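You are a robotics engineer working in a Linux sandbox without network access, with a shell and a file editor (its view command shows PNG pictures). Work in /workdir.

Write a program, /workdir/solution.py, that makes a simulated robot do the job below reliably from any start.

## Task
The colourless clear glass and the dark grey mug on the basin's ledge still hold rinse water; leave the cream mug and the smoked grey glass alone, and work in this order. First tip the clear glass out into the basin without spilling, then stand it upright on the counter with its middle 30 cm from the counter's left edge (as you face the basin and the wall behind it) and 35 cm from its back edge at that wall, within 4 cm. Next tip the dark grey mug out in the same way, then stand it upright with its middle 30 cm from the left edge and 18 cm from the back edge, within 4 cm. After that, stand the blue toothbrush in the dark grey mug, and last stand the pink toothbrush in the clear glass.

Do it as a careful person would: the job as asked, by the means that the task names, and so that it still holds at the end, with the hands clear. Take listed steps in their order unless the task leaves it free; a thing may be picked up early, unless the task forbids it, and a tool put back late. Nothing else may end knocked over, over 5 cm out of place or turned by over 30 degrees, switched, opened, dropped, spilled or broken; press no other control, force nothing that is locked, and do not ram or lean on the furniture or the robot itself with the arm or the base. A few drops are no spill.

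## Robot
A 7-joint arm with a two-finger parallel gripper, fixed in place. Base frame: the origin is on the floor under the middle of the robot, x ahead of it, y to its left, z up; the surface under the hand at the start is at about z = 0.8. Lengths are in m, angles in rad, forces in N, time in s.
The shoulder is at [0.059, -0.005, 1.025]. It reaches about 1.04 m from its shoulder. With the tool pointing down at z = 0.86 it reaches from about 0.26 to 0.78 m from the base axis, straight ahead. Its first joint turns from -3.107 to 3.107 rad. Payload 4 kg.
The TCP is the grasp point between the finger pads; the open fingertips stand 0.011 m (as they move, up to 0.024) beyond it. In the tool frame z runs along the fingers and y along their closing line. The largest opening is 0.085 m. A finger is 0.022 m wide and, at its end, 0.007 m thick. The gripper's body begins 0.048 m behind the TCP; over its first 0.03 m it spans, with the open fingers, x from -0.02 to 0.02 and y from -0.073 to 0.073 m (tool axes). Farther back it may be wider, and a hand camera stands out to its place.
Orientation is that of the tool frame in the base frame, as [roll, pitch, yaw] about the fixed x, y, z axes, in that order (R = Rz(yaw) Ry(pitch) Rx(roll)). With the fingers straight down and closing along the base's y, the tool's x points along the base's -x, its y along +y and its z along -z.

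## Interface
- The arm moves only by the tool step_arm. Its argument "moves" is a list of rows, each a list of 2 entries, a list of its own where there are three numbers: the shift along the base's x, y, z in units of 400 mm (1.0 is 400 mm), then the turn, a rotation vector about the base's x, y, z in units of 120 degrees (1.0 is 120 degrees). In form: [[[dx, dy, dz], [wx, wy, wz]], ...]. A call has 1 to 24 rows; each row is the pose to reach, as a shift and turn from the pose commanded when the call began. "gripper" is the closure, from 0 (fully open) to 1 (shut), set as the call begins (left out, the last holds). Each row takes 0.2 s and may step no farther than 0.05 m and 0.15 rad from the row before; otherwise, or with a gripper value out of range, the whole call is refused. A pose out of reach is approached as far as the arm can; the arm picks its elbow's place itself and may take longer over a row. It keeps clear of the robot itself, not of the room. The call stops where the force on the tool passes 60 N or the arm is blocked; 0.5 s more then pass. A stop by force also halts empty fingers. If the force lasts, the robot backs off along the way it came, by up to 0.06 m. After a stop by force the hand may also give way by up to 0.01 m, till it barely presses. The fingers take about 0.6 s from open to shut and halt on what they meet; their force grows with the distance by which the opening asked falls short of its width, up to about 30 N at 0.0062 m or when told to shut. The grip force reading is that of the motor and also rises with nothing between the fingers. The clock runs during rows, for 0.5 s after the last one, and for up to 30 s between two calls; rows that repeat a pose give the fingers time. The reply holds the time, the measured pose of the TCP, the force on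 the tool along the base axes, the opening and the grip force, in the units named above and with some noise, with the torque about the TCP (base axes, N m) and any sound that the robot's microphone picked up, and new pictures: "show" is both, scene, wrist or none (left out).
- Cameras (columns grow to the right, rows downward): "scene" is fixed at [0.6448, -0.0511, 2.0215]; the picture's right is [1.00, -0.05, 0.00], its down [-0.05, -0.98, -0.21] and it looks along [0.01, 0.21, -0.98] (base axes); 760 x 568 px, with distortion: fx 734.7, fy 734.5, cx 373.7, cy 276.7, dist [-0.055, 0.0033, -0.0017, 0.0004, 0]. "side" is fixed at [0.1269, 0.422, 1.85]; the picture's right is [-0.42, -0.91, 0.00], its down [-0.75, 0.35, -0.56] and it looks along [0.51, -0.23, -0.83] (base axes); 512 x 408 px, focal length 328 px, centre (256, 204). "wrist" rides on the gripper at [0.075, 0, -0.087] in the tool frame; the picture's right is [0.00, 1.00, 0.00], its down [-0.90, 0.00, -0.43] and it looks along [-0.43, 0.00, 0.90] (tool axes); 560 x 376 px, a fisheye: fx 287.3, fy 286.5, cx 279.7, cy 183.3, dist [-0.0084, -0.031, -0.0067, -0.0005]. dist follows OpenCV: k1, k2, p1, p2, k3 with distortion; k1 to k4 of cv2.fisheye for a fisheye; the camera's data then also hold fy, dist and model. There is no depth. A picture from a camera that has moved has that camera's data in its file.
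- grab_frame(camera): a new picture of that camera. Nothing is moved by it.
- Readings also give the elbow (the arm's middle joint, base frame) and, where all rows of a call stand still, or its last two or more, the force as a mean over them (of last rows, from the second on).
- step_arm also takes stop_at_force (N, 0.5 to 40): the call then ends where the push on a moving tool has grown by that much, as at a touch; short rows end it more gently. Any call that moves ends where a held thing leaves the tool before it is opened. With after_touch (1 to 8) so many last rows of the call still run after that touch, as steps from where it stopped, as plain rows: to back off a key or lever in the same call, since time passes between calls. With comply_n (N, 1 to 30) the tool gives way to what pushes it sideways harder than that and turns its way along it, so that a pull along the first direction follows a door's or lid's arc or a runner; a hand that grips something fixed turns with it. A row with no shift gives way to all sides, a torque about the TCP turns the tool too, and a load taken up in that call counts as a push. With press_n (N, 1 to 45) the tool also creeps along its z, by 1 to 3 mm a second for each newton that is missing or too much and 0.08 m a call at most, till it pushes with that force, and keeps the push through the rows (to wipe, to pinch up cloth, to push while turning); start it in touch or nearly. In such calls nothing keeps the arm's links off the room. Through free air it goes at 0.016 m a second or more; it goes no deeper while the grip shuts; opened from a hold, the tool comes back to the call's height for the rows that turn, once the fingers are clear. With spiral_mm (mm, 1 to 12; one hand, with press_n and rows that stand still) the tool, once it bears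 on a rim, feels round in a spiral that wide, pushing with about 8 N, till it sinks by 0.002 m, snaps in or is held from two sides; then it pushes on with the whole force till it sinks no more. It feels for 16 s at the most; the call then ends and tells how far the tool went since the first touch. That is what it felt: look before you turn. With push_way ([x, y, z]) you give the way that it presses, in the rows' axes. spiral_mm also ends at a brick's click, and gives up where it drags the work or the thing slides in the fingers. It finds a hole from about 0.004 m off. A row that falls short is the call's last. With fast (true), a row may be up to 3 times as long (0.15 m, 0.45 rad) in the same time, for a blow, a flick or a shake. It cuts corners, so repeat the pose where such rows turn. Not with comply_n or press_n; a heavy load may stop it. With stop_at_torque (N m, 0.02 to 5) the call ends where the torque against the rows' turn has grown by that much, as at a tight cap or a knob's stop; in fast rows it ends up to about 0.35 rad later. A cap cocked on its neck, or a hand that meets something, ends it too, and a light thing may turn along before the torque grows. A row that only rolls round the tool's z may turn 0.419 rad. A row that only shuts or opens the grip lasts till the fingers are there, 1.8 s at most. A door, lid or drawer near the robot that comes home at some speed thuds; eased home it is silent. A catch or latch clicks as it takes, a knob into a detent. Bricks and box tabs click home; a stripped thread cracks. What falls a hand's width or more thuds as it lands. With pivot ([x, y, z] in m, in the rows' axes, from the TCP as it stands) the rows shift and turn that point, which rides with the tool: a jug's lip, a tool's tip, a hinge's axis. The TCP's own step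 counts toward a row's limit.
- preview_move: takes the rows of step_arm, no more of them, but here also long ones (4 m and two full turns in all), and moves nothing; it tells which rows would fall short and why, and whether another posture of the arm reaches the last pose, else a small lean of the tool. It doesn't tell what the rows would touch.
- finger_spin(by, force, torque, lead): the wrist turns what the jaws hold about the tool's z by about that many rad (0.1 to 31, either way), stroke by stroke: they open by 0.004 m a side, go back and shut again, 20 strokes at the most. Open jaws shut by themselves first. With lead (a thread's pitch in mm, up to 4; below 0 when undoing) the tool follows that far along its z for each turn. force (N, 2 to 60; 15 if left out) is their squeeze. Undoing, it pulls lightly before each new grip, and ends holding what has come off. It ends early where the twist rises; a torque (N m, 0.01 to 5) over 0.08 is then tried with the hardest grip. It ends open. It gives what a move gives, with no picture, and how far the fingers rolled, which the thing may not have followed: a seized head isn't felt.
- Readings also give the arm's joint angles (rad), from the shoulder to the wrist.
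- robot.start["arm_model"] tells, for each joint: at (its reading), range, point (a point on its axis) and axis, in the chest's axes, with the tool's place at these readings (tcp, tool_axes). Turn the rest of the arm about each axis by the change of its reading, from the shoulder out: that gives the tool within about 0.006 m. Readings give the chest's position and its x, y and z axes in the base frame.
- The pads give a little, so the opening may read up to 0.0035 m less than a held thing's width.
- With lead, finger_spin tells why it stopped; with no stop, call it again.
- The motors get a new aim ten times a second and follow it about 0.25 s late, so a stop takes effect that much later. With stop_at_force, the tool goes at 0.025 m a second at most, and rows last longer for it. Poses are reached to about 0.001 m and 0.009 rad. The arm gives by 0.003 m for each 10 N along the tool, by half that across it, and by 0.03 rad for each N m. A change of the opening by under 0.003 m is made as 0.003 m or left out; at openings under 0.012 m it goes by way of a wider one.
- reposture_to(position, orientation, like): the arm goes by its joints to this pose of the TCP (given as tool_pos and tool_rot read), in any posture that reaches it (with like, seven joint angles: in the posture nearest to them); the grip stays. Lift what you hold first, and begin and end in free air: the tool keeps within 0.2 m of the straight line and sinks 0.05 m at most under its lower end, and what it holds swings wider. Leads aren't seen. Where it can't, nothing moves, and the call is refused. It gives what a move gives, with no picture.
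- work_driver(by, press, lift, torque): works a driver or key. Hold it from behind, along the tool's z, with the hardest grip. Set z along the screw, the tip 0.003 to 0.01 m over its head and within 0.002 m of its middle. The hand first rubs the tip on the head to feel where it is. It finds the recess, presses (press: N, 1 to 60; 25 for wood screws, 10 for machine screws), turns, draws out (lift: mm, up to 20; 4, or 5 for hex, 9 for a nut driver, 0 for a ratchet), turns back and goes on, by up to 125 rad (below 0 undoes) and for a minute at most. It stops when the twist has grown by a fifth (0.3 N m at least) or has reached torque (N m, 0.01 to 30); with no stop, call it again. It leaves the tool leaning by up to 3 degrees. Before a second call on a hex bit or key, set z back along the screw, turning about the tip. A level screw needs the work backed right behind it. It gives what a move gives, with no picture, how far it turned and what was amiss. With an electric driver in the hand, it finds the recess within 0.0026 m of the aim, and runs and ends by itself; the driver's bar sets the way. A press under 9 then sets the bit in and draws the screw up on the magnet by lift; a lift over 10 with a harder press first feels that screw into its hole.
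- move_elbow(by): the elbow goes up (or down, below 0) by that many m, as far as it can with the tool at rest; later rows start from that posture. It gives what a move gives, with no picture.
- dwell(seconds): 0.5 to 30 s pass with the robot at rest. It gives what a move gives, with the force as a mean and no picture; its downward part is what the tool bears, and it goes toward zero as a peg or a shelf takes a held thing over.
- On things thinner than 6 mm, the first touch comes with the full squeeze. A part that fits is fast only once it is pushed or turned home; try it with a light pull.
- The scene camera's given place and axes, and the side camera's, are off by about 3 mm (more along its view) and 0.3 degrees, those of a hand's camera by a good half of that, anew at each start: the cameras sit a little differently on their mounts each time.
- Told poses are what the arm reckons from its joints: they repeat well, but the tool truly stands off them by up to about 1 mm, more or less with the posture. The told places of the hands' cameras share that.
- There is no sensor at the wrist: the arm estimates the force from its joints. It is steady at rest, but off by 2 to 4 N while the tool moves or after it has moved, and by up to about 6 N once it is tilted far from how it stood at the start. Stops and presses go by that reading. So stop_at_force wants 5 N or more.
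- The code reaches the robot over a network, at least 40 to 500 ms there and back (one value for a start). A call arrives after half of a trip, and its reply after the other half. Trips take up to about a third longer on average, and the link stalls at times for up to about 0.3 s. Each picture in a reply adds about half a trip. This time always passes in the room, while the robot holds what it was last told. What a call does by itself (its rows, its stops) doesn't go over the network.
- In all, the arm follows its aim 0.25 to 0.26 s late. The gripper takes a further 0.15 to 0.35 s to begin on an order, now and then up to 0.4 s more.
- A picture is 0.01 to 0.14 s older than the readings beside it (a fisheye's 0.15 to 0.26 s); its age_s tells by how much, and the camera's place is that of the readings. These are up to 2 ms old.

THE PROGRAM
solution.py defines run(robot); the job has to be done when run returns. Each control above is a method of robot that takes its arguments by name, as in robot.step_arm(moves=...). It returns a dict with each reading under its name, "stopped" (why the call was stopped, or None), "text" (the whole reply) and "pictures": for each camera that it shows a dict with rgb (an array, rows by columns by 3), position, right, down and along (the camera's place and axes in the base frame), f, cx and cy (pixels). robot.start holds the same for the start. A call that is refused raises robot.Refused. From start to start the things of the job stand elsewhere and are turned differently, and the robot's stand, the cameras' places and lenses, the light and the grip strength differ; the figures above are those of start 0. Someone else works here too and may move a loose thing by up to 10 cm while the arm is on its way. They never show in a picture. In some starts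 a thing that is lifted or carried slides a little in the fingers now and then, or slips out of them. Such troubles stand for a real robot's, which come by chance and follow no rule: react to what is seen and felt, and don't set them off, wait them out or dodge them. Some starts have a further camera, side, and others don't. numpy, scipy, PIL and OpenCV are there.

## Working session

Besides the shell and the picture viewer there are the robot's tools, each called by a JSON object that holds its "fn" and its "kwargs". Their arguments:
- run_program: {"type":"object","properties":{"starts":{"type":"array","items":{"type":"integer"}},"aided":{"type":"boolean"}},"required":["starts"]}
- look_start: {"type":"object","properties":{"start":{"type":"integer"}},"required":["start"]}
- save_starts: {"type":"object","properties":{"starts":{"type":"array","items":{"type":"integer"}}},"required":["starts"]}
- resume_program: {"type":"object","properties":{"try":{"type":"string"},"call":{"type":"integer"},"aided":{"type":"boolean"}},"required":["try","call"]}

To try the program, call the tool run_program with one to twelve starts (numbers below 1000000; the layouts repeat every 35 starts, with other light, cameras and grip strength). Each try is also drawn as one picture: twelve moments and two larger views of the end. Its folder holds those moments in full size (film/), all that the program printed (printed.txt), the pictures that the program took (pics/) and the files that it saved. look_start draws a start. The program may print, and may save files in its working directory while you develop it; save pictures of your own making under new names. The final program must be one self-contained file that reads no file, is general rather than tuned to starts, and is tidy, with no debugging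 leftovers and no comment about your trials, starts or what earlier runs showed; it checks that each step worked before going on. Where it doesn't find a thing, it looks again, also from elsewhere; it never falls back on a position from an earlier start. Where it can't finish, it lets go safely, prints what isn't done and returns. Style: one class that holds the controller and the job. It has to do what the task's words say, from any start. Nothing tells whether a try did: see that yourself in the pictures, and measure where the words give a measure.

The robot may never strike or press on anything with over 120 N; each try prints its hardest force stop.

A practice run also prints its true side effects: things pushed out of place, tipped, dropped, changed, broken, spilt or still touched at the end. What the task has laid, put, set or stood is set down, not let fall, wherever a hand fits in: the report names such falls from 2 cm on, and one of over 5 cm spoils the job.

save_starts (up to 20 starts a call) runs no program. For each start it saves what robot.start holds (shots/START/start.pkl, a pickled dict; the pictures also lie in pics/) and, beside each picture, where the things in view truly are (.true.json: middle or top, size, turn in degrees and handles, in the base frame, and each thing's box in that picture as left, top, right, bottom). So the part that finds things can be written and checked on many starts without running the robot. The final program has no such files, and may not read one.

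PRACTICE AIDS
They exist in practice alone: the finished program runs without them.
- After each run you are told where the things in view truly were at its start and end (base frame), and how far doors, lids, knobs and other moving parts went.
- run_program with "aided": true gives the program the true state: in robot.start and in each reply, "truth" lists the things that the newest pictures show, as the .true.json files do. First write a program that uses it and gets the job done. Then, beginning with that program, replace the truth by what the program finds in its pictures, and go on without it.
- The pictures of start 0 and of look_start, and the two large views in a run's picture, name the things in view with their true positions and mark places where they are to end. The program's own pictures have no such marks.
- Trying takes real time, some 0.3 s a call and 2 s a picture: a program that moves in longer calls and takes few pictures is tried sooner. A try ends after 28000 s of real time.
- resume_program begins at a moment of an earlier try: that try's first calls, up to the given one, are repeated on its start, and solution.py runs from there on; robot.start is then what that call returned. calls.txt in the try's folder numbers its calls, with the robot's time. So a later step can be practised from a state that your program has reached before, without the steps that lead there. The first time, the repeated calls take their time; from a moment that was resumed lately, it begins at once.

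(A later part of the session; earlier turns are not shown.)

View /workdir/runs/008_start10/film.png

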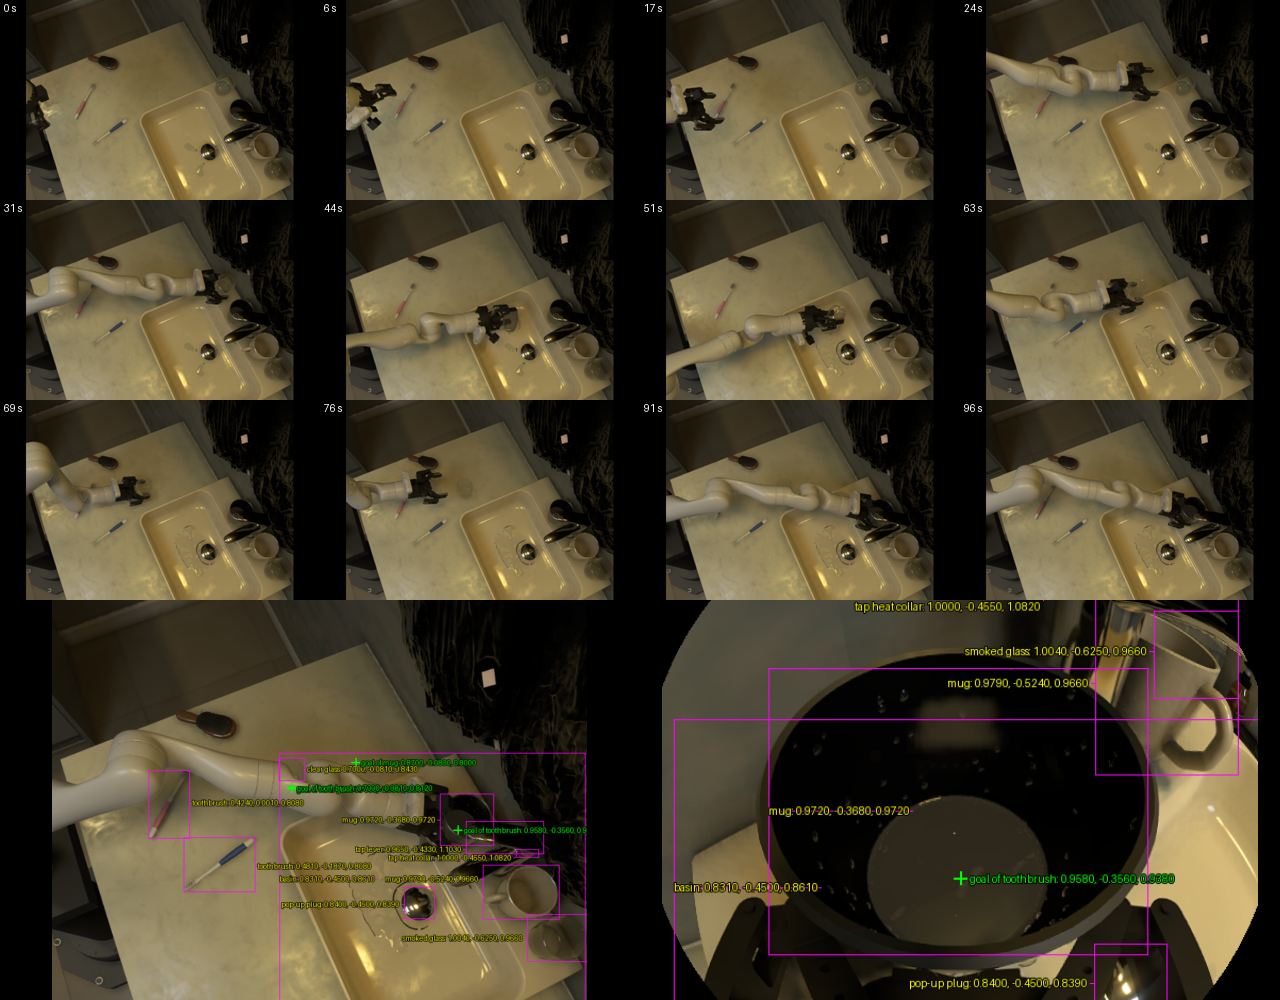

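```bash
cd /workdir && ls && wc -l *.py && cat job.py
```

```text
cam.py
data.py
dev.py
exp1.py
exp2.py
explib.py
job.py
kin.py
lay.py
lg.sh
mk.sh
mont.py
off.py
pics
runs
shots
solution.py
start0
t1.py
t2.py
t3.py
v
vis_stub.py
   46 cam.py
   13 data.py
   83 dev.py
   54 exp1.py
   73 exp2.py
   52 explib.py
  634 job.py
   31 kin.py
   18 lay.py
   16 mont.py
   16 off.py
  727 solution.py
    7 t1.py
   18 t2.py
   15 t3.py
   10 vis_stub.py
 1813 total
"""Tip the clear glass and the dark mug out into the basin, stand them on the counter, and put
the blue toothbrush into the mug and the pink one into the glass.

Everything is planned in the vanity's frame: its origin is on the floor under the counter's back
left corner, x points at the wall, y to the left and z up. A pose is (position, rotation matrix).
"""
import itertools

import cv2
import numpy as np
from scipy.optimize import least_squares, minimize
from scipy.spatial.transform import Rotation

UP = np.array([0.0, 0.0, 1.0])

# The furniture.
COUNTER, LEDGE = 0.8, 0.922
COUNTER_FRONT, LEDGE_FRONT = -0.84, -0.115
BASIN_FRONT, BASIN_LEFT, BASIN_RIGHT, BASIN_CORNER = -0.437, -0.418, -0.922, 0.045
DRAIN, DRAIN_RADIUS = np.array([-0.21, -0.67, 0.845]), 0.033
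TAP = [((-0.05, -0.675, 0.92), (-0.05, -0.675, 1.08), 0.026),
       ((-0.05, -0.675, 1.05), (-0.185, -0.675, 1.055), 0.02),
       ((-0.05, -0.675, 1.095), (-0.125, -0.622, 1.1), 0.018)]
POUR_SPOT = np.array([-0.27, -0.57])

# The cups: outer radius by height, where they go, and the height and pitch of the grip.
GLASS, MUG = "clear glass", "dark grey mug"
CUPS = {
    GLASS: dict(heights=(0, 0.085), radii=(0.029, 0.0375),
                goal=np.array([-0.35, -0.30, COUNTER]), grip=0.039, pitch=21),
    MUG: dict(heights=(0, 0.018, 0.032, 0.058, 0.087), radii=(0.033, 0.0385, 0.04, 0.043, 0.045),
              goal=np.array([-0.18, -0.30, COUNTER]), grip=0.023, pitch=26),
}
CUP_FLOOR, HANDLE_RADIUS = 0.008, 0.0055

# The hand's way to a cup as (back, up) from the grip: flat under the tap, steep on the counter.
FLAT_WAY = ((0.14, 0.1), (0.11, 0.055), (0.065, 0.02), (0.03, 0.005), (0.015, 0.002), (0, 0))
STEEP_WAY = ((0.11, 0.17), (0.09, 0.13), (0.05, 0.09), (0.035, 0.04), (0.02, 0.012), (0, 0))

# A toothbrush, measured from its middle toward its head.
BRUSH_END, SLEEVE, NECK, BRUSH_RADIUS = 0.095, (-0.071, 0.001), (0.018, 0.058), 0.0045
HOMES = {"blue toothbrush": MUG, "pink toothbrush": GLASS}

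OPEN, NARROW = 0.085, 0.028
WRIST_BEHIND, ARM_REACH = 0.31, 0.722


def unit(vector):
    return vector / np.linalg.norm(vector, axis=-1, keepdims=True)


def turn(axis, degrees):
    return cv2.Rodrigues(np.asarray(axis, float) * np.radians(degrees))[0]


def level(heading):
    return turn(UP, heading)[:, 0]


def attitude(heading, pitch, roll=0):
    """The tool pointing along a heading and pitched down (degrees), with its camera on top."""
    ahead = np.array([[0, 0, 1.0], [0, -1, 0], [1, 0, 0]])
    return turn(UP, heading) @ turn((0, 1, 0), pitch) @ ahead @ turn(UP, roll)


def segment_distance(points, first, last):
    span = np.subtract(last, first)
    share = np.clip((points - first) @ span / (span @ span), 0, 1)
    return np.linalg.norm(points - first - share[..., None] * span, axis=-1)


def prism_distance(beside, above):
    """Signed distance from an upright solid, given the distances from its side and its top."""
    outside = np.hypot(np.maximum(beside, 0), np.maximum(above, 0))
    return outside + np.minimum(np.maximum(beside, above), 0)


class Job:
    def __init__(self, robot):
        self.robot = robot
        self.state = robot.start
        self.origin, self.axes = np.zeros(3), np.eye(3)
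        self.cups = {}       # name: middle of the foot
        self.handle = 0.0    # heading of the mug's handle
        self.spots = {}      # name: where the cup's foot is to stand
        self.brushes = {}    # name: (middle, direction toward the head)
        self.held = None     # name of what is in the fingers
        self.load = None     # a held brush's (middle, direction), or a held cup's foot and axis, in the tool frame
        model = robot.start["arm_model"]
        chest = np.array(robot.start["chest position"])
        self.joints_at = np.array(model["at"])
        self.joint_range = np.array(model["range"])
        self.joint_points = np.array(model["point"]) + chest
        self.joint_axes = unit(np.array(model["axis"]))
        self.tool_at = np.array(model["tcp"]) + chest, np.array(model["tool_axes"]).T

    # ------------------------------------------------------------------ kinematics

    def local(self, point):
        return (np.asarray(point) - self.origin) @ self.axes

    def pose(self):
        rotation = Rotation.from_euler("xyz", self.state["tool_rot"]).as_matrix()
        return self.local(self.state["tool_pos"]), self.axes.T @ rotation

    def bearing(self, point):
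        """The heading from the robot's base to a point."""
        x, y, _ = point - self.local(np.zeros(3))
        return np.degrees(np.arctan2(y, x))

    def spare_reach(self, pose):
        wrist = pose[0] - WRIST_BEHIND * pose[1][:, 2]
        return ARM_REACH - np.linalg.norm(wrist - self.local(self.joint_points[1]))

    def forward(self, joints):
        """The tool's pose, and each joint's point and axis, at these joint angles."""
        rotation, shift = self.axes.T, self.local(np.zeros(3))
        points, axes = [], []
        for point, axis, change in zip(self.joint_points, self.joint_axes, joints - self.joints_at):
            points.append(rotation @ point + shift)
            axes.append(rotation @ axis)
            rotation = rotation @ cv2.Rodrigues(axis * change)[0]
            shift = points[-1] - rotation @ point
        pose = rotation @ self.tool_at[0] + shift, rotation @ self.tool_at[1]
        return pose, np.array(points), np.array(axes)

    def inverse(self, pose, joints):
        """Joint angles near the given ones that reach the pose with the elbow up, or None."""
        low, high = self.joint_range.T + np.array([[0.12], [-0.12]])
        for count in range(70):
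            (position, rotation), points, axes = self.forward(joints)
            twist = Rotation.from_matrix(pose[1] @ rotation.T).as_rotvec()
            error = np.r_[pose[0] - position, 0.3 * twist]
            if count > 20 and np.linalg.norm(error) < 5e-4:
                return joints
            jacobian = np.vstack([np.cross(axes, position - points).T, 0.3 * axes.T])
            pull = -0.3 * joints * (0, 0, 1, 0, 0, 0, 0) * (count < 15)
            step = pull + jacobian.T @ np.linalg.solve(
                jacobian @ jacobian.T + 1e-4 * np.eye(6), error - jacobian @ pull)
            joints = np.clip(joints + step / max(1, np.abs(step).max() / 0.4), low, high)
        return None

    def postures(self, pose):
        """The postures that reach a pose, the handiest first."""
        now = np.array(self.state["joint angles"])
        x, y, _ = self.origin + self.axes @ (pose[0] - WRIST_BEHIND * pose[1][:, 2])
        seeds = [np.array([np.arctan2(y, x), 0.5, 0, 1.6, 0, bend, roll])
                 for bend in (-0.8, 0.8) for roll in (-2.2, 0, 2.2)]
        found = [self.inverse(pose, seed) for seed in seeds]
        found = [joints for joints in found if joints is not None and abs(joints[2]) < 1]
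        return sorted(found, key=lambda joints: 0.1 * np.abs(joints - now).max()
                      + abs(joints[2]) + abs(joints[4]))

    # ------------------------------------------------------------------ room to move

    @staticmethod
    def fingertip(opening):
        """How far the fingertips stand beyond the TCP."""
        return np.sqrt(0.0575 ** 2 - (0.037 - (OPEN - opening) / 2) ** 2) - 0.033

    def hand_balls(self, opening, loaded=True):
        """Balls (x, y, z, radius) in the tool frame that cover the hand and what it holds."""
        gap, tip, share = opening / 2, self.fingertip(opening), opening / OPEN
        knuckle = (0.007, 0.057 + 0.009 * share, -0.064 - 0.022 * share, 0.007)
        elbow = (0.007, gap + 0.024, tip - 0.053, 0.007)
        quarter = np.vstack([
            np.linspace((0.0075, gap + 0.0035, tip - 0.0035, 0.004),
                        (0.0075, gap + 0.0035, tip - 0.034, 0.004), 5),
            np.linspace((0.007, gap + 0.01, tip - 0.041, 0.007), elbow, 3),
            np.linspace(elbow, knuckle, 4),
            np.linspace(knuckle, (0.007, 0.035, -0.1, 0.01), 3),
            np.linspace((0.013, gap + 0.005, tip - 0.048, 0.007), (0.013, 0.013, -0.078, 0.007), 3)])
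        balls = [quarter * (x, y, 1, 1) for x in (-1, 1) for y in (-1, 1)]
        balls += [np.linspace((0, 0, -0.1, 0.038), (0, 0, -0.24, 0.04), 7),
                  np.linspace((0, 0, -0.27, 0.048), (0, 0, -0.33, 0.05), 3),
                  [(-0.042, y, z, 0.013) for y in (-0.007, 0.007) for z in (-0.093, -0.11)],
                  [(0.08, 0, -0.098, 0.02)],
                  np.linspace((0.058, -0.03, -0.151, 0.021), (0.058, 0.03, -0.151, 0.021), 4)]
        if loaded and self.held in HOMES:
            middle, direction = self.load
            along = np.linspace(-BRUSH_END, BRUSH_END, 13)[:, None]
            balls.append(np.c_[middle + along * direction, np.full(13, 0.007)])
        elif loaded and self.held in CUPS:
            foot, axis = self.load
            balls.append([np.r_[foot + height * axis, 0.05] for height in (0.025, 0.065)])
        return np.vstack(balls)

    @staticmethod
    def handle_line(foot, heading, count=12):
        """Points along the middle of the mug's handle."""
        angle = np.linspace(-1.7, 1.7, count)[:, None]
        return (foot + (0.047 + 0.03 * np.cos(angle)) * level(heading)
                + (0.047 + 0.027 * np.sin(angle)) * UP)

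    def room_distance(self, points, without=None):
        """Distance from the wall, basin, tap, cups and brushes, leaving out the named thing."""
        x, y, z = np.moveaxis(points, -1, 0)
        distances = [-x - np.interp(z, (0.97, 1.05), (0, 0.04))]
        front = BASIN_FRONT + BASIN_CORNER - x
        side = np.maximum(y - BASIN_LEFT, BASIN_RIGHT - y) + BASIN_CORNER
        taper = np.interp(z, (COUNTER, LEDGE), (0.018, 0))
        distances.append(prism_distance(prism_distance(front, side) - BASIN_CORNER + taper, z - LEDGE))
        distances += [segment_distance(points, first, last) - radius for first, last, radius in TAP]
        for name, foot in self.cups.items():
            if name not in (without, self.held):
                cup = CUPS[name]
                radius = np.interp(z - foot[2], cup["heights"], cup["radii"])
                distances.append(prism_distance(np.hypot(x - foot[0], y - foot[1]) - radius,
                                                z - foot[2] - cup["heights"][-1]))
        if MUG in self.cups and self.held != MUG:
            distances += [np.linalg.norm(points - point, axis=-1) - HANDLE_RADIUS
                          for point in self.handle_line(self.cups[MUG], self.handle)]
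        for name, (middle, direction) in self.brushes.items():
            if name not in (without, self.held):
                ends = middle - BRUSH_END * direction, middle + BRUSH_END * direction
                distances.append(segment_distance(points, *ends) - 0.009)
        return np.min(distances, axis=0)

    def clearance(self, poses, opening, without=None, counter=False, loaded=True):
        """The hand's least distance from the room over these poses."""
        balls = self.hand_balls(opening, loaded)
        points = np.array([position + balls[:, :3] @ rotation.T for position, rotation in poses])
        distance = self.room_distance(points, without)
< truncated lines 289-397 >
...is hard to see against the tap
            natural = np.copysign(45, DRAIN[1] - foot[1])

        def merit(heading, aside):
            way = self.cup_way(name, foot, heading, aside)[2:]
            room = min(self.clearance(way, OPEN, without=name, loaded=False), self.spare_reach(way[-1]) + 0.008, 0.012)
            return room - 5e-5 * abs(heading - natural) - 0.3 * abs(aside)
        return max((merit(heading, aside), heading, aside)
                   for heading in range(-45, 46, 3) for aside in asides)

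    def choose_spots(self):
        """Stand the cups a little off their goals only if the hand needs that to pass the glass."""
        known = self.cups

        def spots(offset):
            return {GLASS: CUPS[GLASS]["goal"] + offset, MUG: CUPS[MUG]["goal"] - offset * (0, 1, 0)}

        def merit(offset):
            self.cups = {GLASS: spots(offset)[GLASS]}
            return self.best_side(MUG, spots(offset)[MUG])[0] - 0.2 * np.linalg.norm(offset)

        self.spots = spots(max((length * level(heading) for length in (0, 0.007, 0.014, 0.02)
                                for heading in range(90, 271, 30)), key=merit))
        self.cups = known

    def take_cup(self, name):
        """Grip a cup from the side, looking at it again on the way in."""
        cup = CUPS[name]
        width = 2 * np.interp(cup["grip"], cup["heights"], cup["radii"])
        slack = (OPEN - width) / 2 - 0.003
        self.grip(OPEN)
        for _ in range(5):
            foot = self.cups[name] if name in self.cups else self.search_cup(name)
            side = self.best_side(name, foot, (0.0, -0.4 * slack, 0.4 * slack))[1:]
            way = self.cup_way(name, foot, *side)
            if not self.swing(way[0]):
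                continue
            for index in (1, 2):
                self.glide(way[index])
                seen = self.see_cup(name, self.picture("wrist"), near=foot)
                if seen is None or np.linalg.norm(seen - foot) > 0.015:
                    break
                foot, way = seen, self.cup_way(name, seen, *side)
            else:
                if self.glide(*way[2:], stride=0.005, stop_at_force=9):
                    self.grip(0)
                    if abs(self.opening() - width) < 0.007:
                        position, rotation = self.pose()
                        self.held = name
                        self.load = (foot - position) @ rotation * (1, 0, 1), UP @ rotation
                        self.handle -= side[0] * (name == MUG)
                        return
                    self.grip(OPEN)
                self.glide(*[pose for pose in way[-2:0:-1] if pose[0][2] > self.pose()[0][2]],
                           stride=0.012)
            self.glide(way[0])
        raise RuntimeError(f"could not grip the {name}")

    def carry(self, *poses, **options):
        """Move with a cup in the hand, and make sure that it is still there."""
        reached = self.glide(*poses, **options)
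        if self.opening() < 0.045:
            name, self.held = self.held, None
            raise RuntimeError(f"the {name} slipped out of the fingers")
        if not reached:
            raise RuntimeError(f"the arm was stopped while it carried the {self.held}")

    def tip_out(self):
        """Lift the held cup off the ledge and roll it over, its mouth low over the basin."""
        foot, axis = self.load
        cup = CUPS[self.held]
        mouth = foot + cup["heights"][-1] * axis
        position, rotation = self.pose()
        away = np.array([0, np.sign(position[1] - DRAIN[1]), 0])
        self.carry((position + (-0.003, 0, 0.012) + 0.004 * away, rotation),
                   (position + (-0.025, 0, 0.018) + 0.02 * away, rotation), stride=0.006)
        heading = np.clip(self.bearing(np.r_[POUR_SPOT, 0]), -10, 10)
        way = []
        for share in np.linspace(0, 1, 23):
            rotation = attitude(heading, cup["pitch"] + share * (18 - cup["pitch"]), 135 * share)
            way.append((np.r_[POUR_SPOT, LEDGE + 0.115 - 0.057 * share] - rotation @ mouth, rotation))
        self.carry(way[0], stride=0.02)
        self.carry(*way[1:], stride=0.04)
        self.command("dwell", seconds=2)
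        self.carry(*way[-2::-1], stride=0.04)

    def stand_cup(self):
        """Stand the held cup on its spot and draw the hand away."""
        name, spot = self.held, self.spots[self.held]
        heading = self.best_side(name, spot)[1]
        way = self.cup_way(name, spot, heading)
        rotation = way[-1][1]
        position = spot - rotation @ self.load[0]
        above = position + (LEDGE - COUNTER + 0.05) * UP, rotation
        self.swing(above)
        self.carry(above, (position + 0.02 * UP, rotation), stride=0.02)
        self.touch_down((position, rotation), beyond=0.02)
        self.grip(OPEN)
        self.held, self.cups[name] = None, spot
        self.handle += heading * (name == MUG)
        self.shift(*[pose[0] - way[-1][0] for pose in way[-2:0:-1]], stride=0.012)

    def cup_in_place(self, name):
        return name in self.cups and np.linalg.norm(self.cups[name] - CUPS[name]["goal"]) < 0.031

    def settle_cup(self, name):
        """Look whether a cup stands on its spot, and put it there if it does not."""
        for _ in range(3):
            if self.see_cup(name, self.picture("wrist"), near=self.cups.get(name)) is None:
                self.search_cup(name)
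            if self.cup_in_place(name):
                return
            self.take_cup(name)
            position, rotation = self.pose()
            self.carry((position * (1, 1, 0) + (LEDGE + 0.08) * UP, rotation), stride=0.015)
            self.stand_cup()
        raise RuntimeError(f"the {name} does not stand on its spot")

    # ------------------------------------------------------------------ brushes

    def brush_grips(self, name):
        """Ways to pinch a brush that leave the hand room, the best first, as (pose, by the neck)."""
        middle, direction = self.brushes[name]
        down = unit(direction * direction[2] - UP)
        shut = self.hand_balls(0.01)
        grips = []
        for along, lean, roll, side in itertools.product(
                (0.032, 0.02, 0.044, 0.055, -0.01, -0.03, -0.05, -0.065, 0.075),
                (0, 12, -12, 24, -24, 36, -36, 48, -48), (0, 10, -10), (1, -1)):
            across = np.cross(down, direction)
            rotation = (turn(direction, roll) @ turn(across, -lean)
                        @ np.c_[side * direction, side * across, down])
            position = middle + along * direction - (self.fingertip(0.01) - 0.009) * rotation[:, 2]
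            lowest = (position[2] + shut[:, :3] @ rotation[2] - shut[:, 3]).min()
            position = position + max(COUNTER + 0.0003 - lowest, 0) / rotation[2, 2] * rotation[:, 2]
            way = [(position - back * rotation[:, 2], rotation) for back in (0, 0.02, 0.05, 0.09)]
            room = self.clearance(way, NARROW, without=name)
            by_neck = side == 1 and NECK[0] < along < NECK[1] and -13 < lean < 40
            if room > 0.002 and self.spare_reach(way[0]) > 0:
                cost = (0.5 * max(0.015 - room, 0) / 0.005 + abs(lean) / 40 + abs(roll) / 12
                        + (abs(along - 0.032) / 0.04 if by_neck else 2.5 + (along > NECK[1])))
                grips.append((cost, way[0], by_neck))
        return [grip[1:] for grip in sorted(grips, key=lambda grip: grip[0])]

    def holds_brush(self):
        if self.held and not 0.004 < self.opening() < 0.022:
            del self.brushes[self.held]
            self.held = None
        return self.held is not None

    def take_brush(self, name, skip):
        """Pinch a brush; None if that failed, else whether it is held by the neck."""
        grips = (grip for grip in self.brush_grips(name) if self.postures(grip[0]))
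        (position, rotation), by_neck = next(itertools.islice(grips, skip, None), ((None, None), None))
        if position is None:
            raise RuntimeError(f"there is no room for the hand at the {name}")
        inward = rotation[:, 2]
        self.grip(NARROW)
        if not (self.swing((position - 0.09 * inward + 0.06 * UP, rotation))
                and self.glide((position - 0.06 * inward, rotation), stride=0.02)):
            return None
        correction = self.recheck_brush(name)
        if correction is None:
            return None
        position = position + correction
        self.glide((position - 0.03 * inward, rotation), stride=0.015)
        self.glide((position, rotation), stride=0.004, stop_at_force=7)
        if np.linalg.norm(self.pose()[0] - position) > 0.005:
            return None
        self.grip(0)
        middle, direction = self.brushes[name]
        flat = np.array([1, 0, 1])
        self.held = name
        self.load = (middle - self.pose()[0]) @ rotation * flat, unit(direction @ rotation * flat)
        if not self.holds_brush():
            self.grip(NARROW)
            return None
        return by_neck

    def move_brush_clear(self):
        """Draw the held brush to where there is room round its neck, and lay it down."""
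        name, (position, rotation) = self.held, self.pose()
        middle, direction = self.brushes[name]
        spots = self.spots.values()

        def merit(offset):
            way = [(position + 0.012 * UP + share * offset, rotation) for share in np.linspace(0.1, 1, 8)]
            along = middle + offset + np.linspace(-BRUSH_END, BRUSH_END, 9)[:, None] * direction
            inside = min((along[:, 0] - COUNTER_FRONT).min(), -along[:, 1].max() - 0.06)
            room = min(self.room_distance(along[5:8] + 0.08 * UP, without=name).min(), inside,
                       min(np.linalg.norm(along - spot, axis=1).min() for spot in spots), 0.1)
            return (room + 10 * min(self.clearance(way, self.opening()) - 0.004, 0)
                    - 0.1 * np.linalg.norm(offset))

        offset = max((length * level(heading) for length in (0.05, 0.09, 0.13, 0.17)
                      for heading in range(0, 360, 15)), key=merit)
        self.shift(0.012 * UP, 0.012 * UP + offset, stride=0.012)
        self.lay_brush_down()

    def lay_brush_down(self):
        if self.holds_brush():
            position, rotation = self.pose()
            balls = self.hand_balls(self.opening())
            lowest = (position[2] + balls[:, :3] @ rotation[2] - balls[:, 3]).min()
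            self.touch_down((position + (COUNTER - lowest - 0.002) * UP, rotation), beyond=0.001)
            position, rotation = self.pose()
            self.brushes[self.held] = position + rotation @ self.load[0], rotation @ self.load[1]
            self.held = None
        self.grip(NARROW)

    def brush_pose(self, butt, heading, lean):
        """The tool's pose that puts the held brush's butt at a point, leaning along a heading."""
        middle, direction = self.load
        rotation = attitude(heading, lean - np.degrees(np.arctan2(direction[2], direction[0])))
        return butt - rotation @ (middle - BRUSH_END * direction), rotation

    def put_brush_in(self, home):
        """Carry the held brush round the basin to a cup and stand it in there, head up."""
        name, foot = self.held, self.cups[home]
        heading = self.bearing(foot)
        ahead, left = level(heading), level(heading + 90)
        position, rotation = self.pose()
        front = np.array([BASIN_FRONT - 0.14, foot[1], COUNTER + 0.08])
        look = self.brush_pose(foot - 0.22 * ahead + 0.07 * left + 0.115 * UP, heading, 32)
        if not (self.shift(-0.015 * rotation[:, 2], -0.03 * rotation[:, 2] + 0.025 * UP, stride=0.012)
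                and self.swing((front, attitude(heading, 90))) and self.swing(look)
                and self.holds_brush()):
            return
        picture = self.picture("wrist")
        self.see_held_brush(picture)
        if self.see_cup(home, picture, near=foot) is None or not self.cup_in_place(home):
            self.cups.pop(home, None)
            return
        foot = self.cups[home]
        rim = CUPS[home]["heights"][-1]
        lean = 25
        if not self.glide(self.brush_pose(foot + (rim + 0.03) * UP, heading, lean)):
            return
        self.see_held_brush(self.picture("wrist"))
        rest = self.brush_pose(foot - 0.015 * ahead + (CUP_FLOOR + 0.004) * UP, heading, lean)
        if self.glide(self.brush_pose(foot + (rim + 0.012) * UP, heading, lean), stride=0.01):
            self.glide(rest, stride=0.005, stop_at_force=6)
        if self.holds_brush() and self.pose()[0][2] < rest[0][2] + 0.015:
            position, rotation = self.pose()
            self.brushes[name] = position + rotation @ self.load[0], rotation @ self.load[1]
            self.grip(NARROW)
            self.held = None
            self.shift(-0.05 * rotation[:, 2], -0.09 * rotation[:, 2] + 0.06 * UP, stride=0.015)

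    def put_brush_back(self):
        """Lay a brush that is still held down on the open counter."""
        if self.holds_brush():
            self.shift(max(LEDGE + 0.12 - self.pose()[0][2], 0) * UP)
            spots = [np.array([BASIN_FRONT - back, y, COUNTER + 0.06])
                     for back in (0.15, 0.22) for y in (-0.2, -0.3, -0.4, -0.5)]
            poses = [(spot, self.brush_pose(spot, self.bearing(spot), 90)[1]) for spot in spots]
            self.swing(max(poses, key=lambda pose: self.clearance([pose], self.opening())))
            self.lay_brush_down()

    def brush_in_place(self, name):
        if name not in self.brushes or HOMES[name] not in self.cups:
            return False
        middle, direction = self.brushes[name]
        x, y, z = middle + np.mean(SLEEVE) * direction - self.cups[HOMES[name]]
        return np.hypot(x, y) < 0.035 and 0.03 < z < 0.1 and direction[2] > 0.5

    def settle_brush(self, name):
        """Look whether a brush stands in its cup, and put it there if it does not."""
        home, misses = HOMES[name], 0
        for _ in range(8):
            if not self.cup_in_place(home):
                self.settle_cup(home)
            self.measure_brush(name)
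            if self.brush_in_place(name):
                return
            by_neck = self.take_brush(name, skip=2 * (misses // 2))
            if by_neck is None:
                misses += 1
            elif by_neck:
                self.put_brush_in(home)
                self.put_brush_back()
            else:
                self.move_brush_clear()
            self.rise()
        raise RuntimeError(f"the {name} does not stand in the {home}")

    # ------------------------------------------------------------------ the job

    def work(self):
        self.locate_vanity()
        self.choose_spots()
        for name in CUPS:
            self.take_cup(name)
            self.tip_out()
            self.stand_cup()
            self.settle_cup(name)
        for name in HOMES:
            self.settle_brush(name)
        self.survey()


def run(robot):
    Job(robot).work()
```

```bash
cd /workdir && cat vis_stub.py dev.py mk.sh off.py data.py cam.py mont.py
```

```text
    def picture(self, camera):
        return self.robot.grab_frame(camera=camera)["pictures"][camera]

    def survey(self, left=-0.38):
        self.rise()
        spot = np.array([-0.62, left, COUNTER + 0.33])
        self.swing((spot, attitude(0, 45)))
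        return self.picture("wrist")



# ===================== practice harness =====================
np.set_printoptions(precision=4, suppress=True, linewidth=220)
LOG = open('log.txt', 'w')
def log(*a):
    LOG.write(' '.join(str(x) for x in a) + '\n'); LOG.flush()
import sys, traceback, time, pickle
META = open('meta.pkl', 'wb')
class Spy:
    def __init__(s, r): s.r = r; s.start = r.start; s.Refused = r.Refused; s.truth = r.start.get('truth', []); s.n = 0; s.job = None
    def __getattr__(s, name):
        def f(**k):
            s.n += 1
            who = [fr.name for fr in traceback.extract_stack()[:-1] if fr.name not in ('command', 'follow', 'hop', '<genexpr>', 'f', 'run', 'work', '<module>', '_run_code', '_run_module_as_main', 'settle_brush')][-3:]
            try: r = getattr(s.r, name)(**k)
            except s.Refused as e:
                log(s.n, who, name, 'REFUSED', str(e)[:150]); raise
            if name == 'grab_frame':
                s.truth = r.get('truth', []); log(s.n, '/'.join(who), 'pic', k['camera'])
                pickle.dump(dict(n=s.n, who=who, camera=k['camera'], pos=r['pictures'][k['camera']]['position'], truth=s.truth, state={a: s.job.state[a] for a in ('tool_pos', 'tool_rot', 'grip_width', 'joint angles')}, held=s.job.held, load=s.job.load, origin=s.job.origin, axes=s.job.axes, cups=dict(s.job.cups), brushes=dict(s.job.brushes)), META); META.flush()
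                return r
            extra = [x[:90] for x in r['text'].split('\n') if not x.startswith(('time_s', 'tool_', 'wrist_f', 'ft_t', 'grip_w', 'grasp_f', 'joint', 'elbow', 'chest', 'mean'))]
            log(s.n, '/'.join(who), 't%.0f' % r['time_s'], np.round(s.job.local(r['tool_pos']), 3), 'F', np.round(r['wrist_force']).astype(int), 'w%.1f' % (1000 * r['grip_width']), 'q', np.round(r['joint angles'], 1), 'ez%.2f' % r['elbow'][2], extra or '')
            return r
        return f
class Aided(Job):
    def true_frame(self):
        b = [t for t in self.robot.start['truth'] if t['name'] == 'basin'][0]
        self.yaw = b['yaw'] + 90; V = turn(UP, self.yaw)
        return np.array([b['centre'][0], b['centre'][1], 0]) + V @ [0.219, 0.67, 0], V
    def true_cup(self, name):
        c = []
        for t in self.robot.truth:
            p = np.array(t.get('centre', [0, 0, 0]))
            if t['name'] == 'clear glass' == name: c.append(self.local([p[0], p[1], t['foot_top_z'][0]]))
            if t['name'] == 'mug' and name != 'clear glass' and t['size'][0] > 0.12:
                p = p - 0.019 * level(t['yaw']); p = self.local([p[0], p[1], t['foot_top_z'][0]])
                if p[1] > -0.66: c.append(p); self.true_handle = (t['yaw'] - self.yaw + 180) % 360 - 180
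        return c[0] if c else None
    def true_brush(self, name):
        B = [t for t in self.robot.truth if t['name'] == 'toothbrush']
        out = []
        for t in B:
            m = self.local(t['centre']); h = self.local(t['handles'][0]); d = unit(m - h)
            if t['tilt'] < 3: d = level(t['yaw'] - self.yaw); m = m * (1, 1, 0) + 0.8045 * UP
            out.append((m, d))
        if len(out) == 2: return out[name != 'blue toothbrush']
        if len(out) == 1:
            o = [n for n in HOMES if n != name][0]
            if o in self.brushes and np.linalg.norm(self.brushes[o][0] - out[0][0]) < 0.03: return None
            return out[0]
class Truth(Aided):
    def locate_vanity(self):
        self.origin, self.axes = self.true_frame(); p = self.survey()
        for n in CUPS: self.see_cup(n, p)
        for n in HOMES:
            if self.true_brush(n): self.brushes[n] = self.true_brush(n)
    def see_cup(self, name, picture, near=None):
        c = self.true_cup(name); log('   cup', name, c)
        if c is not None: self.cups[name] = c
        if c is not None and name == MUG: self.handle = self.true_handle
        return c
    def search_cup(self, name): return self.see_cup(name, self.survey())
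    def measure_brush(self, name):
        if name not in self.brushes: self.survey(); self.brushes[name] = self.true_brush(name)
        m = self.brushes[name][0]; h = self.bearing(m); R = attitude(h, 55)
        for s in (0, 1):
            eye = m * (1, 1, 0) - 0.08 * level(h) + (0.1 - 0.08 * s) * level(h + 90) + (LEDGE + 0.17) * UP
            pose = (eye - R @ (0.075, 0, -0.087), R)
            (self.glide if s else self.swing)(pose); self.picture('wrist')
        self.brushes[name] = self.true_brush(name); log('   brush', name, self.brushes[name])
    def recheck_brush(self, name):
        self.picture('wrist'); b = self.true_brush(name); d = b[0] - self.brushes[name][0]; self.brushes[name] = b
        log('   recheck', d); return d * (1, 1, 0) if np.linalg.norm(d) < 0.01 else None
    def see_held_brush(self, picture):
        p, R = self.pose(); b = self.true_brush(self.held)
        if b: log('   held', self.load, 'true', (b[0] - p) @ R, b[1] @ R)
def run(robot):
    spy = Spy(robot); job = spy.job = MODE(spy)
    try: job.work()
    except Exception: log(traceback.format_exc()); print(traceback.format_exc()[-400:])
    log('cpu', time.process_time())
#!/bin/bash
# mk.sh VISFILE MODE
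python3 - "$@" <<'P'
import sys
s=open('/workdir/job.py').read().replace('#VISION#\n',open('/workdir/'+sys.argv[1]).read())
if len(sys.argv)>2: s+=open('/workdir/dev.py').read()+'MODE = %s\n'%sys.argv[2]
open('/workdir/solution.py','w').write(s)
P
import os,time,numpy as np,importlib.util,types
from data import *
os.makedirs('/tmp/off',exist_ok=True); cwd=os.getcwd(); os.chdir('/tmp/off')
spec=importlib.util.spec_from_file_location('sol','/workdir/solution.py'); S=importlib.util.module_from_spec(spec); spec.loader.exec_module(S); os.chdir(cwd)
def job(n,truth=True):
    st=start(n); r=types.SimpleNamespace(start=st); j=S.Job(r); T=things(n); yaw,V,O=frame(T)
    if truth:
        j.origin,j.axes=O,V
        for t in T:
            if t['name']=='clear glass': j.cups['clear glass']=j.local(t['centre'])*(1,1,0)+(0,0,.922)
            if t['name']=='mug':
                p=j.local(np.array(t['centre'])-0.019*S.level(t['yaw']))
                if p[1]>-0.66: j.cups['dark grey mug']=p*(1,1,0)+(0,0,.922); j.handle=t['yaw']-yaw
        for t,nm in zip([t for t in T if t['name']=='toothbrush'],S.HOMES):
            j.brushes[nm]=(j.local(t['centre'])*(1,1,0)+(0,0,.8045),S.level(t['yaw']-yaw))
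    return j
import pickle, json, glob, numpy as np
from scipy.spatial.transform import Rotation as Ro
def start(n): return pickle.load(open(f'shots/{n}/start.pkl','rb'))
def things(n):
    out=[]
    for f in sorted(glob.glob(f'shots/{n}/pics/*.true.json')):
        for t in json.load(open(f))['things']:
            if not any(o['name']==t['name'] and o.get('centre')==t.get('centre') for o in out): out.append(t)
    return out
def frame(T):
    b=[t for t in T if t['name']=='basin'][0]; yaw=(b['yaw']+90+180)%360-180
    V=Ro.from_euler('z',yaw,degrees=True).as_matrix()
    return yaw,V,np.array([b['centre'][0],b['centre'][1],0])+V@[0.219,0.67,0]
import numpy as np, cv2
def project(c, P):
    P=np.asarray(P,float); d=P-np.asarray(c['position'])
    x=d@np.asarray(c['right']); y=d@np.asarray(c['down']); z=d@np.asarray(c['along'])
    k=c.get('dist'); fy=c.get('fy',c['f'])
    if c.get('model')=='fisheye':
        r=np.hypot(x,y); t=np.arctan2(r,z); t2=t*t
        td=t*(1+t2*(k[0]+t2*(k[1]+t2*(k[2]+t2*k[3]))))
        s=td/np.maximum(r,1e-9); u,v=x*s,y*s
    else:
        u,v=x/z,y/z
        if k is not None:
            r2=u*u+v*v; g=1+r2*(k[0]+r2*(k[1]+r2*k[4]))
            u,v=u*g+2*k[2]*u*v+k[3]*(r2+2*u*u), v*g+k[2]*(r2+2*v*v)+2*k[3]*u*v
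    return np.stack([c['cx']+c['f']*u,c['cy']+fy*v],-1)
import json
def load(f):
    c=json.load(open(f[:-4]+'.json')); c['rgb']=cv2.imread(f)[...,::-1].copy()
    for k in ('position','right','down','along'): c[k]=np.array(c[k])
    return c
def ray(c,uv):
    uv=np.asarray(uv,float).reshape(-1,1,2)
    K=np.array([[c['f'],0,c['cx']],[0,c.get('fy',c['f']),c['cy']],[0,0,1]])
    if c.get('model')=='fisheye': n=cv2.fisheye.undistortPoints(uv,K,np.array(c['dist'],float))
    else: n=cv2.undistortPoints(uv,K,np.array(c.get('dist',[0,0,0,0,0]),float))
    n=n.reshape(-1,2); d=n[:,:1]*c['right']+n[:,1:]*c['down']+c['along']
    return d/np.linalg.norm(d,axis=1)[:,None]
def tri(obs):
    A=np.zeros((3,3)); b=np.zeros(3)
    for c,uv in obs:
        d=ray(c,uv)[0]; M=np.eye(3)-np.outer(d,d); A+=M; b+=M@c['position']
    p=np.linalg.solve(A,b)
    return p,[np.round(project(c,p)-uv,1) for c,uv in obs]
def circle(x,y,z,r,n=48):
    a=np.linspace(0,2*np.pi,n+1); return np.c_[x+r*np.cos(a),y+r*np.sin(a),z+0*a]
def view(c,centre,half,out=500,lines=(),gamma=0.7,dots=True):
    "zoomed crop around a 3D point, with 3D polylines"
    uv=project(c,centre); hp=half*c['f']/np.linalg.norm(centre-c['position']); s=out/2/hp
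    M=np.array([[s,0,out/2-s*uv[0]],[0,s,out/2-s*uv[1]]])
    im=cv2.warpAffine(c['rgb'],M,(out,out),flags=cv2.INTER_CUBIC)
    im=(255*(im/255.)**gamma).astype(np.uint8)[...,::-1].copy()
    for L in lines:
        q=project(c,L)*s+M[:,2]
        for p in q:
            if np.isfinite(p).all() and np.abs(p).max()<1e4: cv2.circle(im,(int(round(p[0])),int(round(p[1]))),1,(0,0,255),-1)
    return im
import sys,cv2,numpy as np
def mont(files,out,cols=3,scale=1.0,gamma=0.75,crop=None):
    T=[]
    for f in files:
        im=cv2.imread(f) if isinstance(f,str) else f
        if crop: im=im[crop[1]:crop[3],crop[0]:crop[2]]
        im=cv2.resize(im,None,fx=scale,fy=scale,interpolation=cv2.INTER_CUBIC if scale>1 else cv2.INTER_AREA)
        im=(255*(im/255.)**gamma).astype(np.uint8)
        if isinstance(f,str): cv2.putText(im,f.split('/')[-1][:-4],(3,14),0,0.45,(0,0,255))
        T.append(im)
    h=max(t.shape[0] for t in T); w=max(t.shape[1] for t in T)
    M=np.zeros((h*((len(T)+cols-1)//cols),w*min(cols,len(T)),3),np.uint8)
    for i,t in enumerate(T): M[i//cols*h:i//cols*h+t.shape[0],i%cols*w:i%cols*w+t.shape[1]]=t
    cv2.imwrite(out,M)
if __name__=='__main__':
    mont(sys.argv[3:],'v/a.png',int(sys.argv[1]),float(sys.argv[2]))
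```

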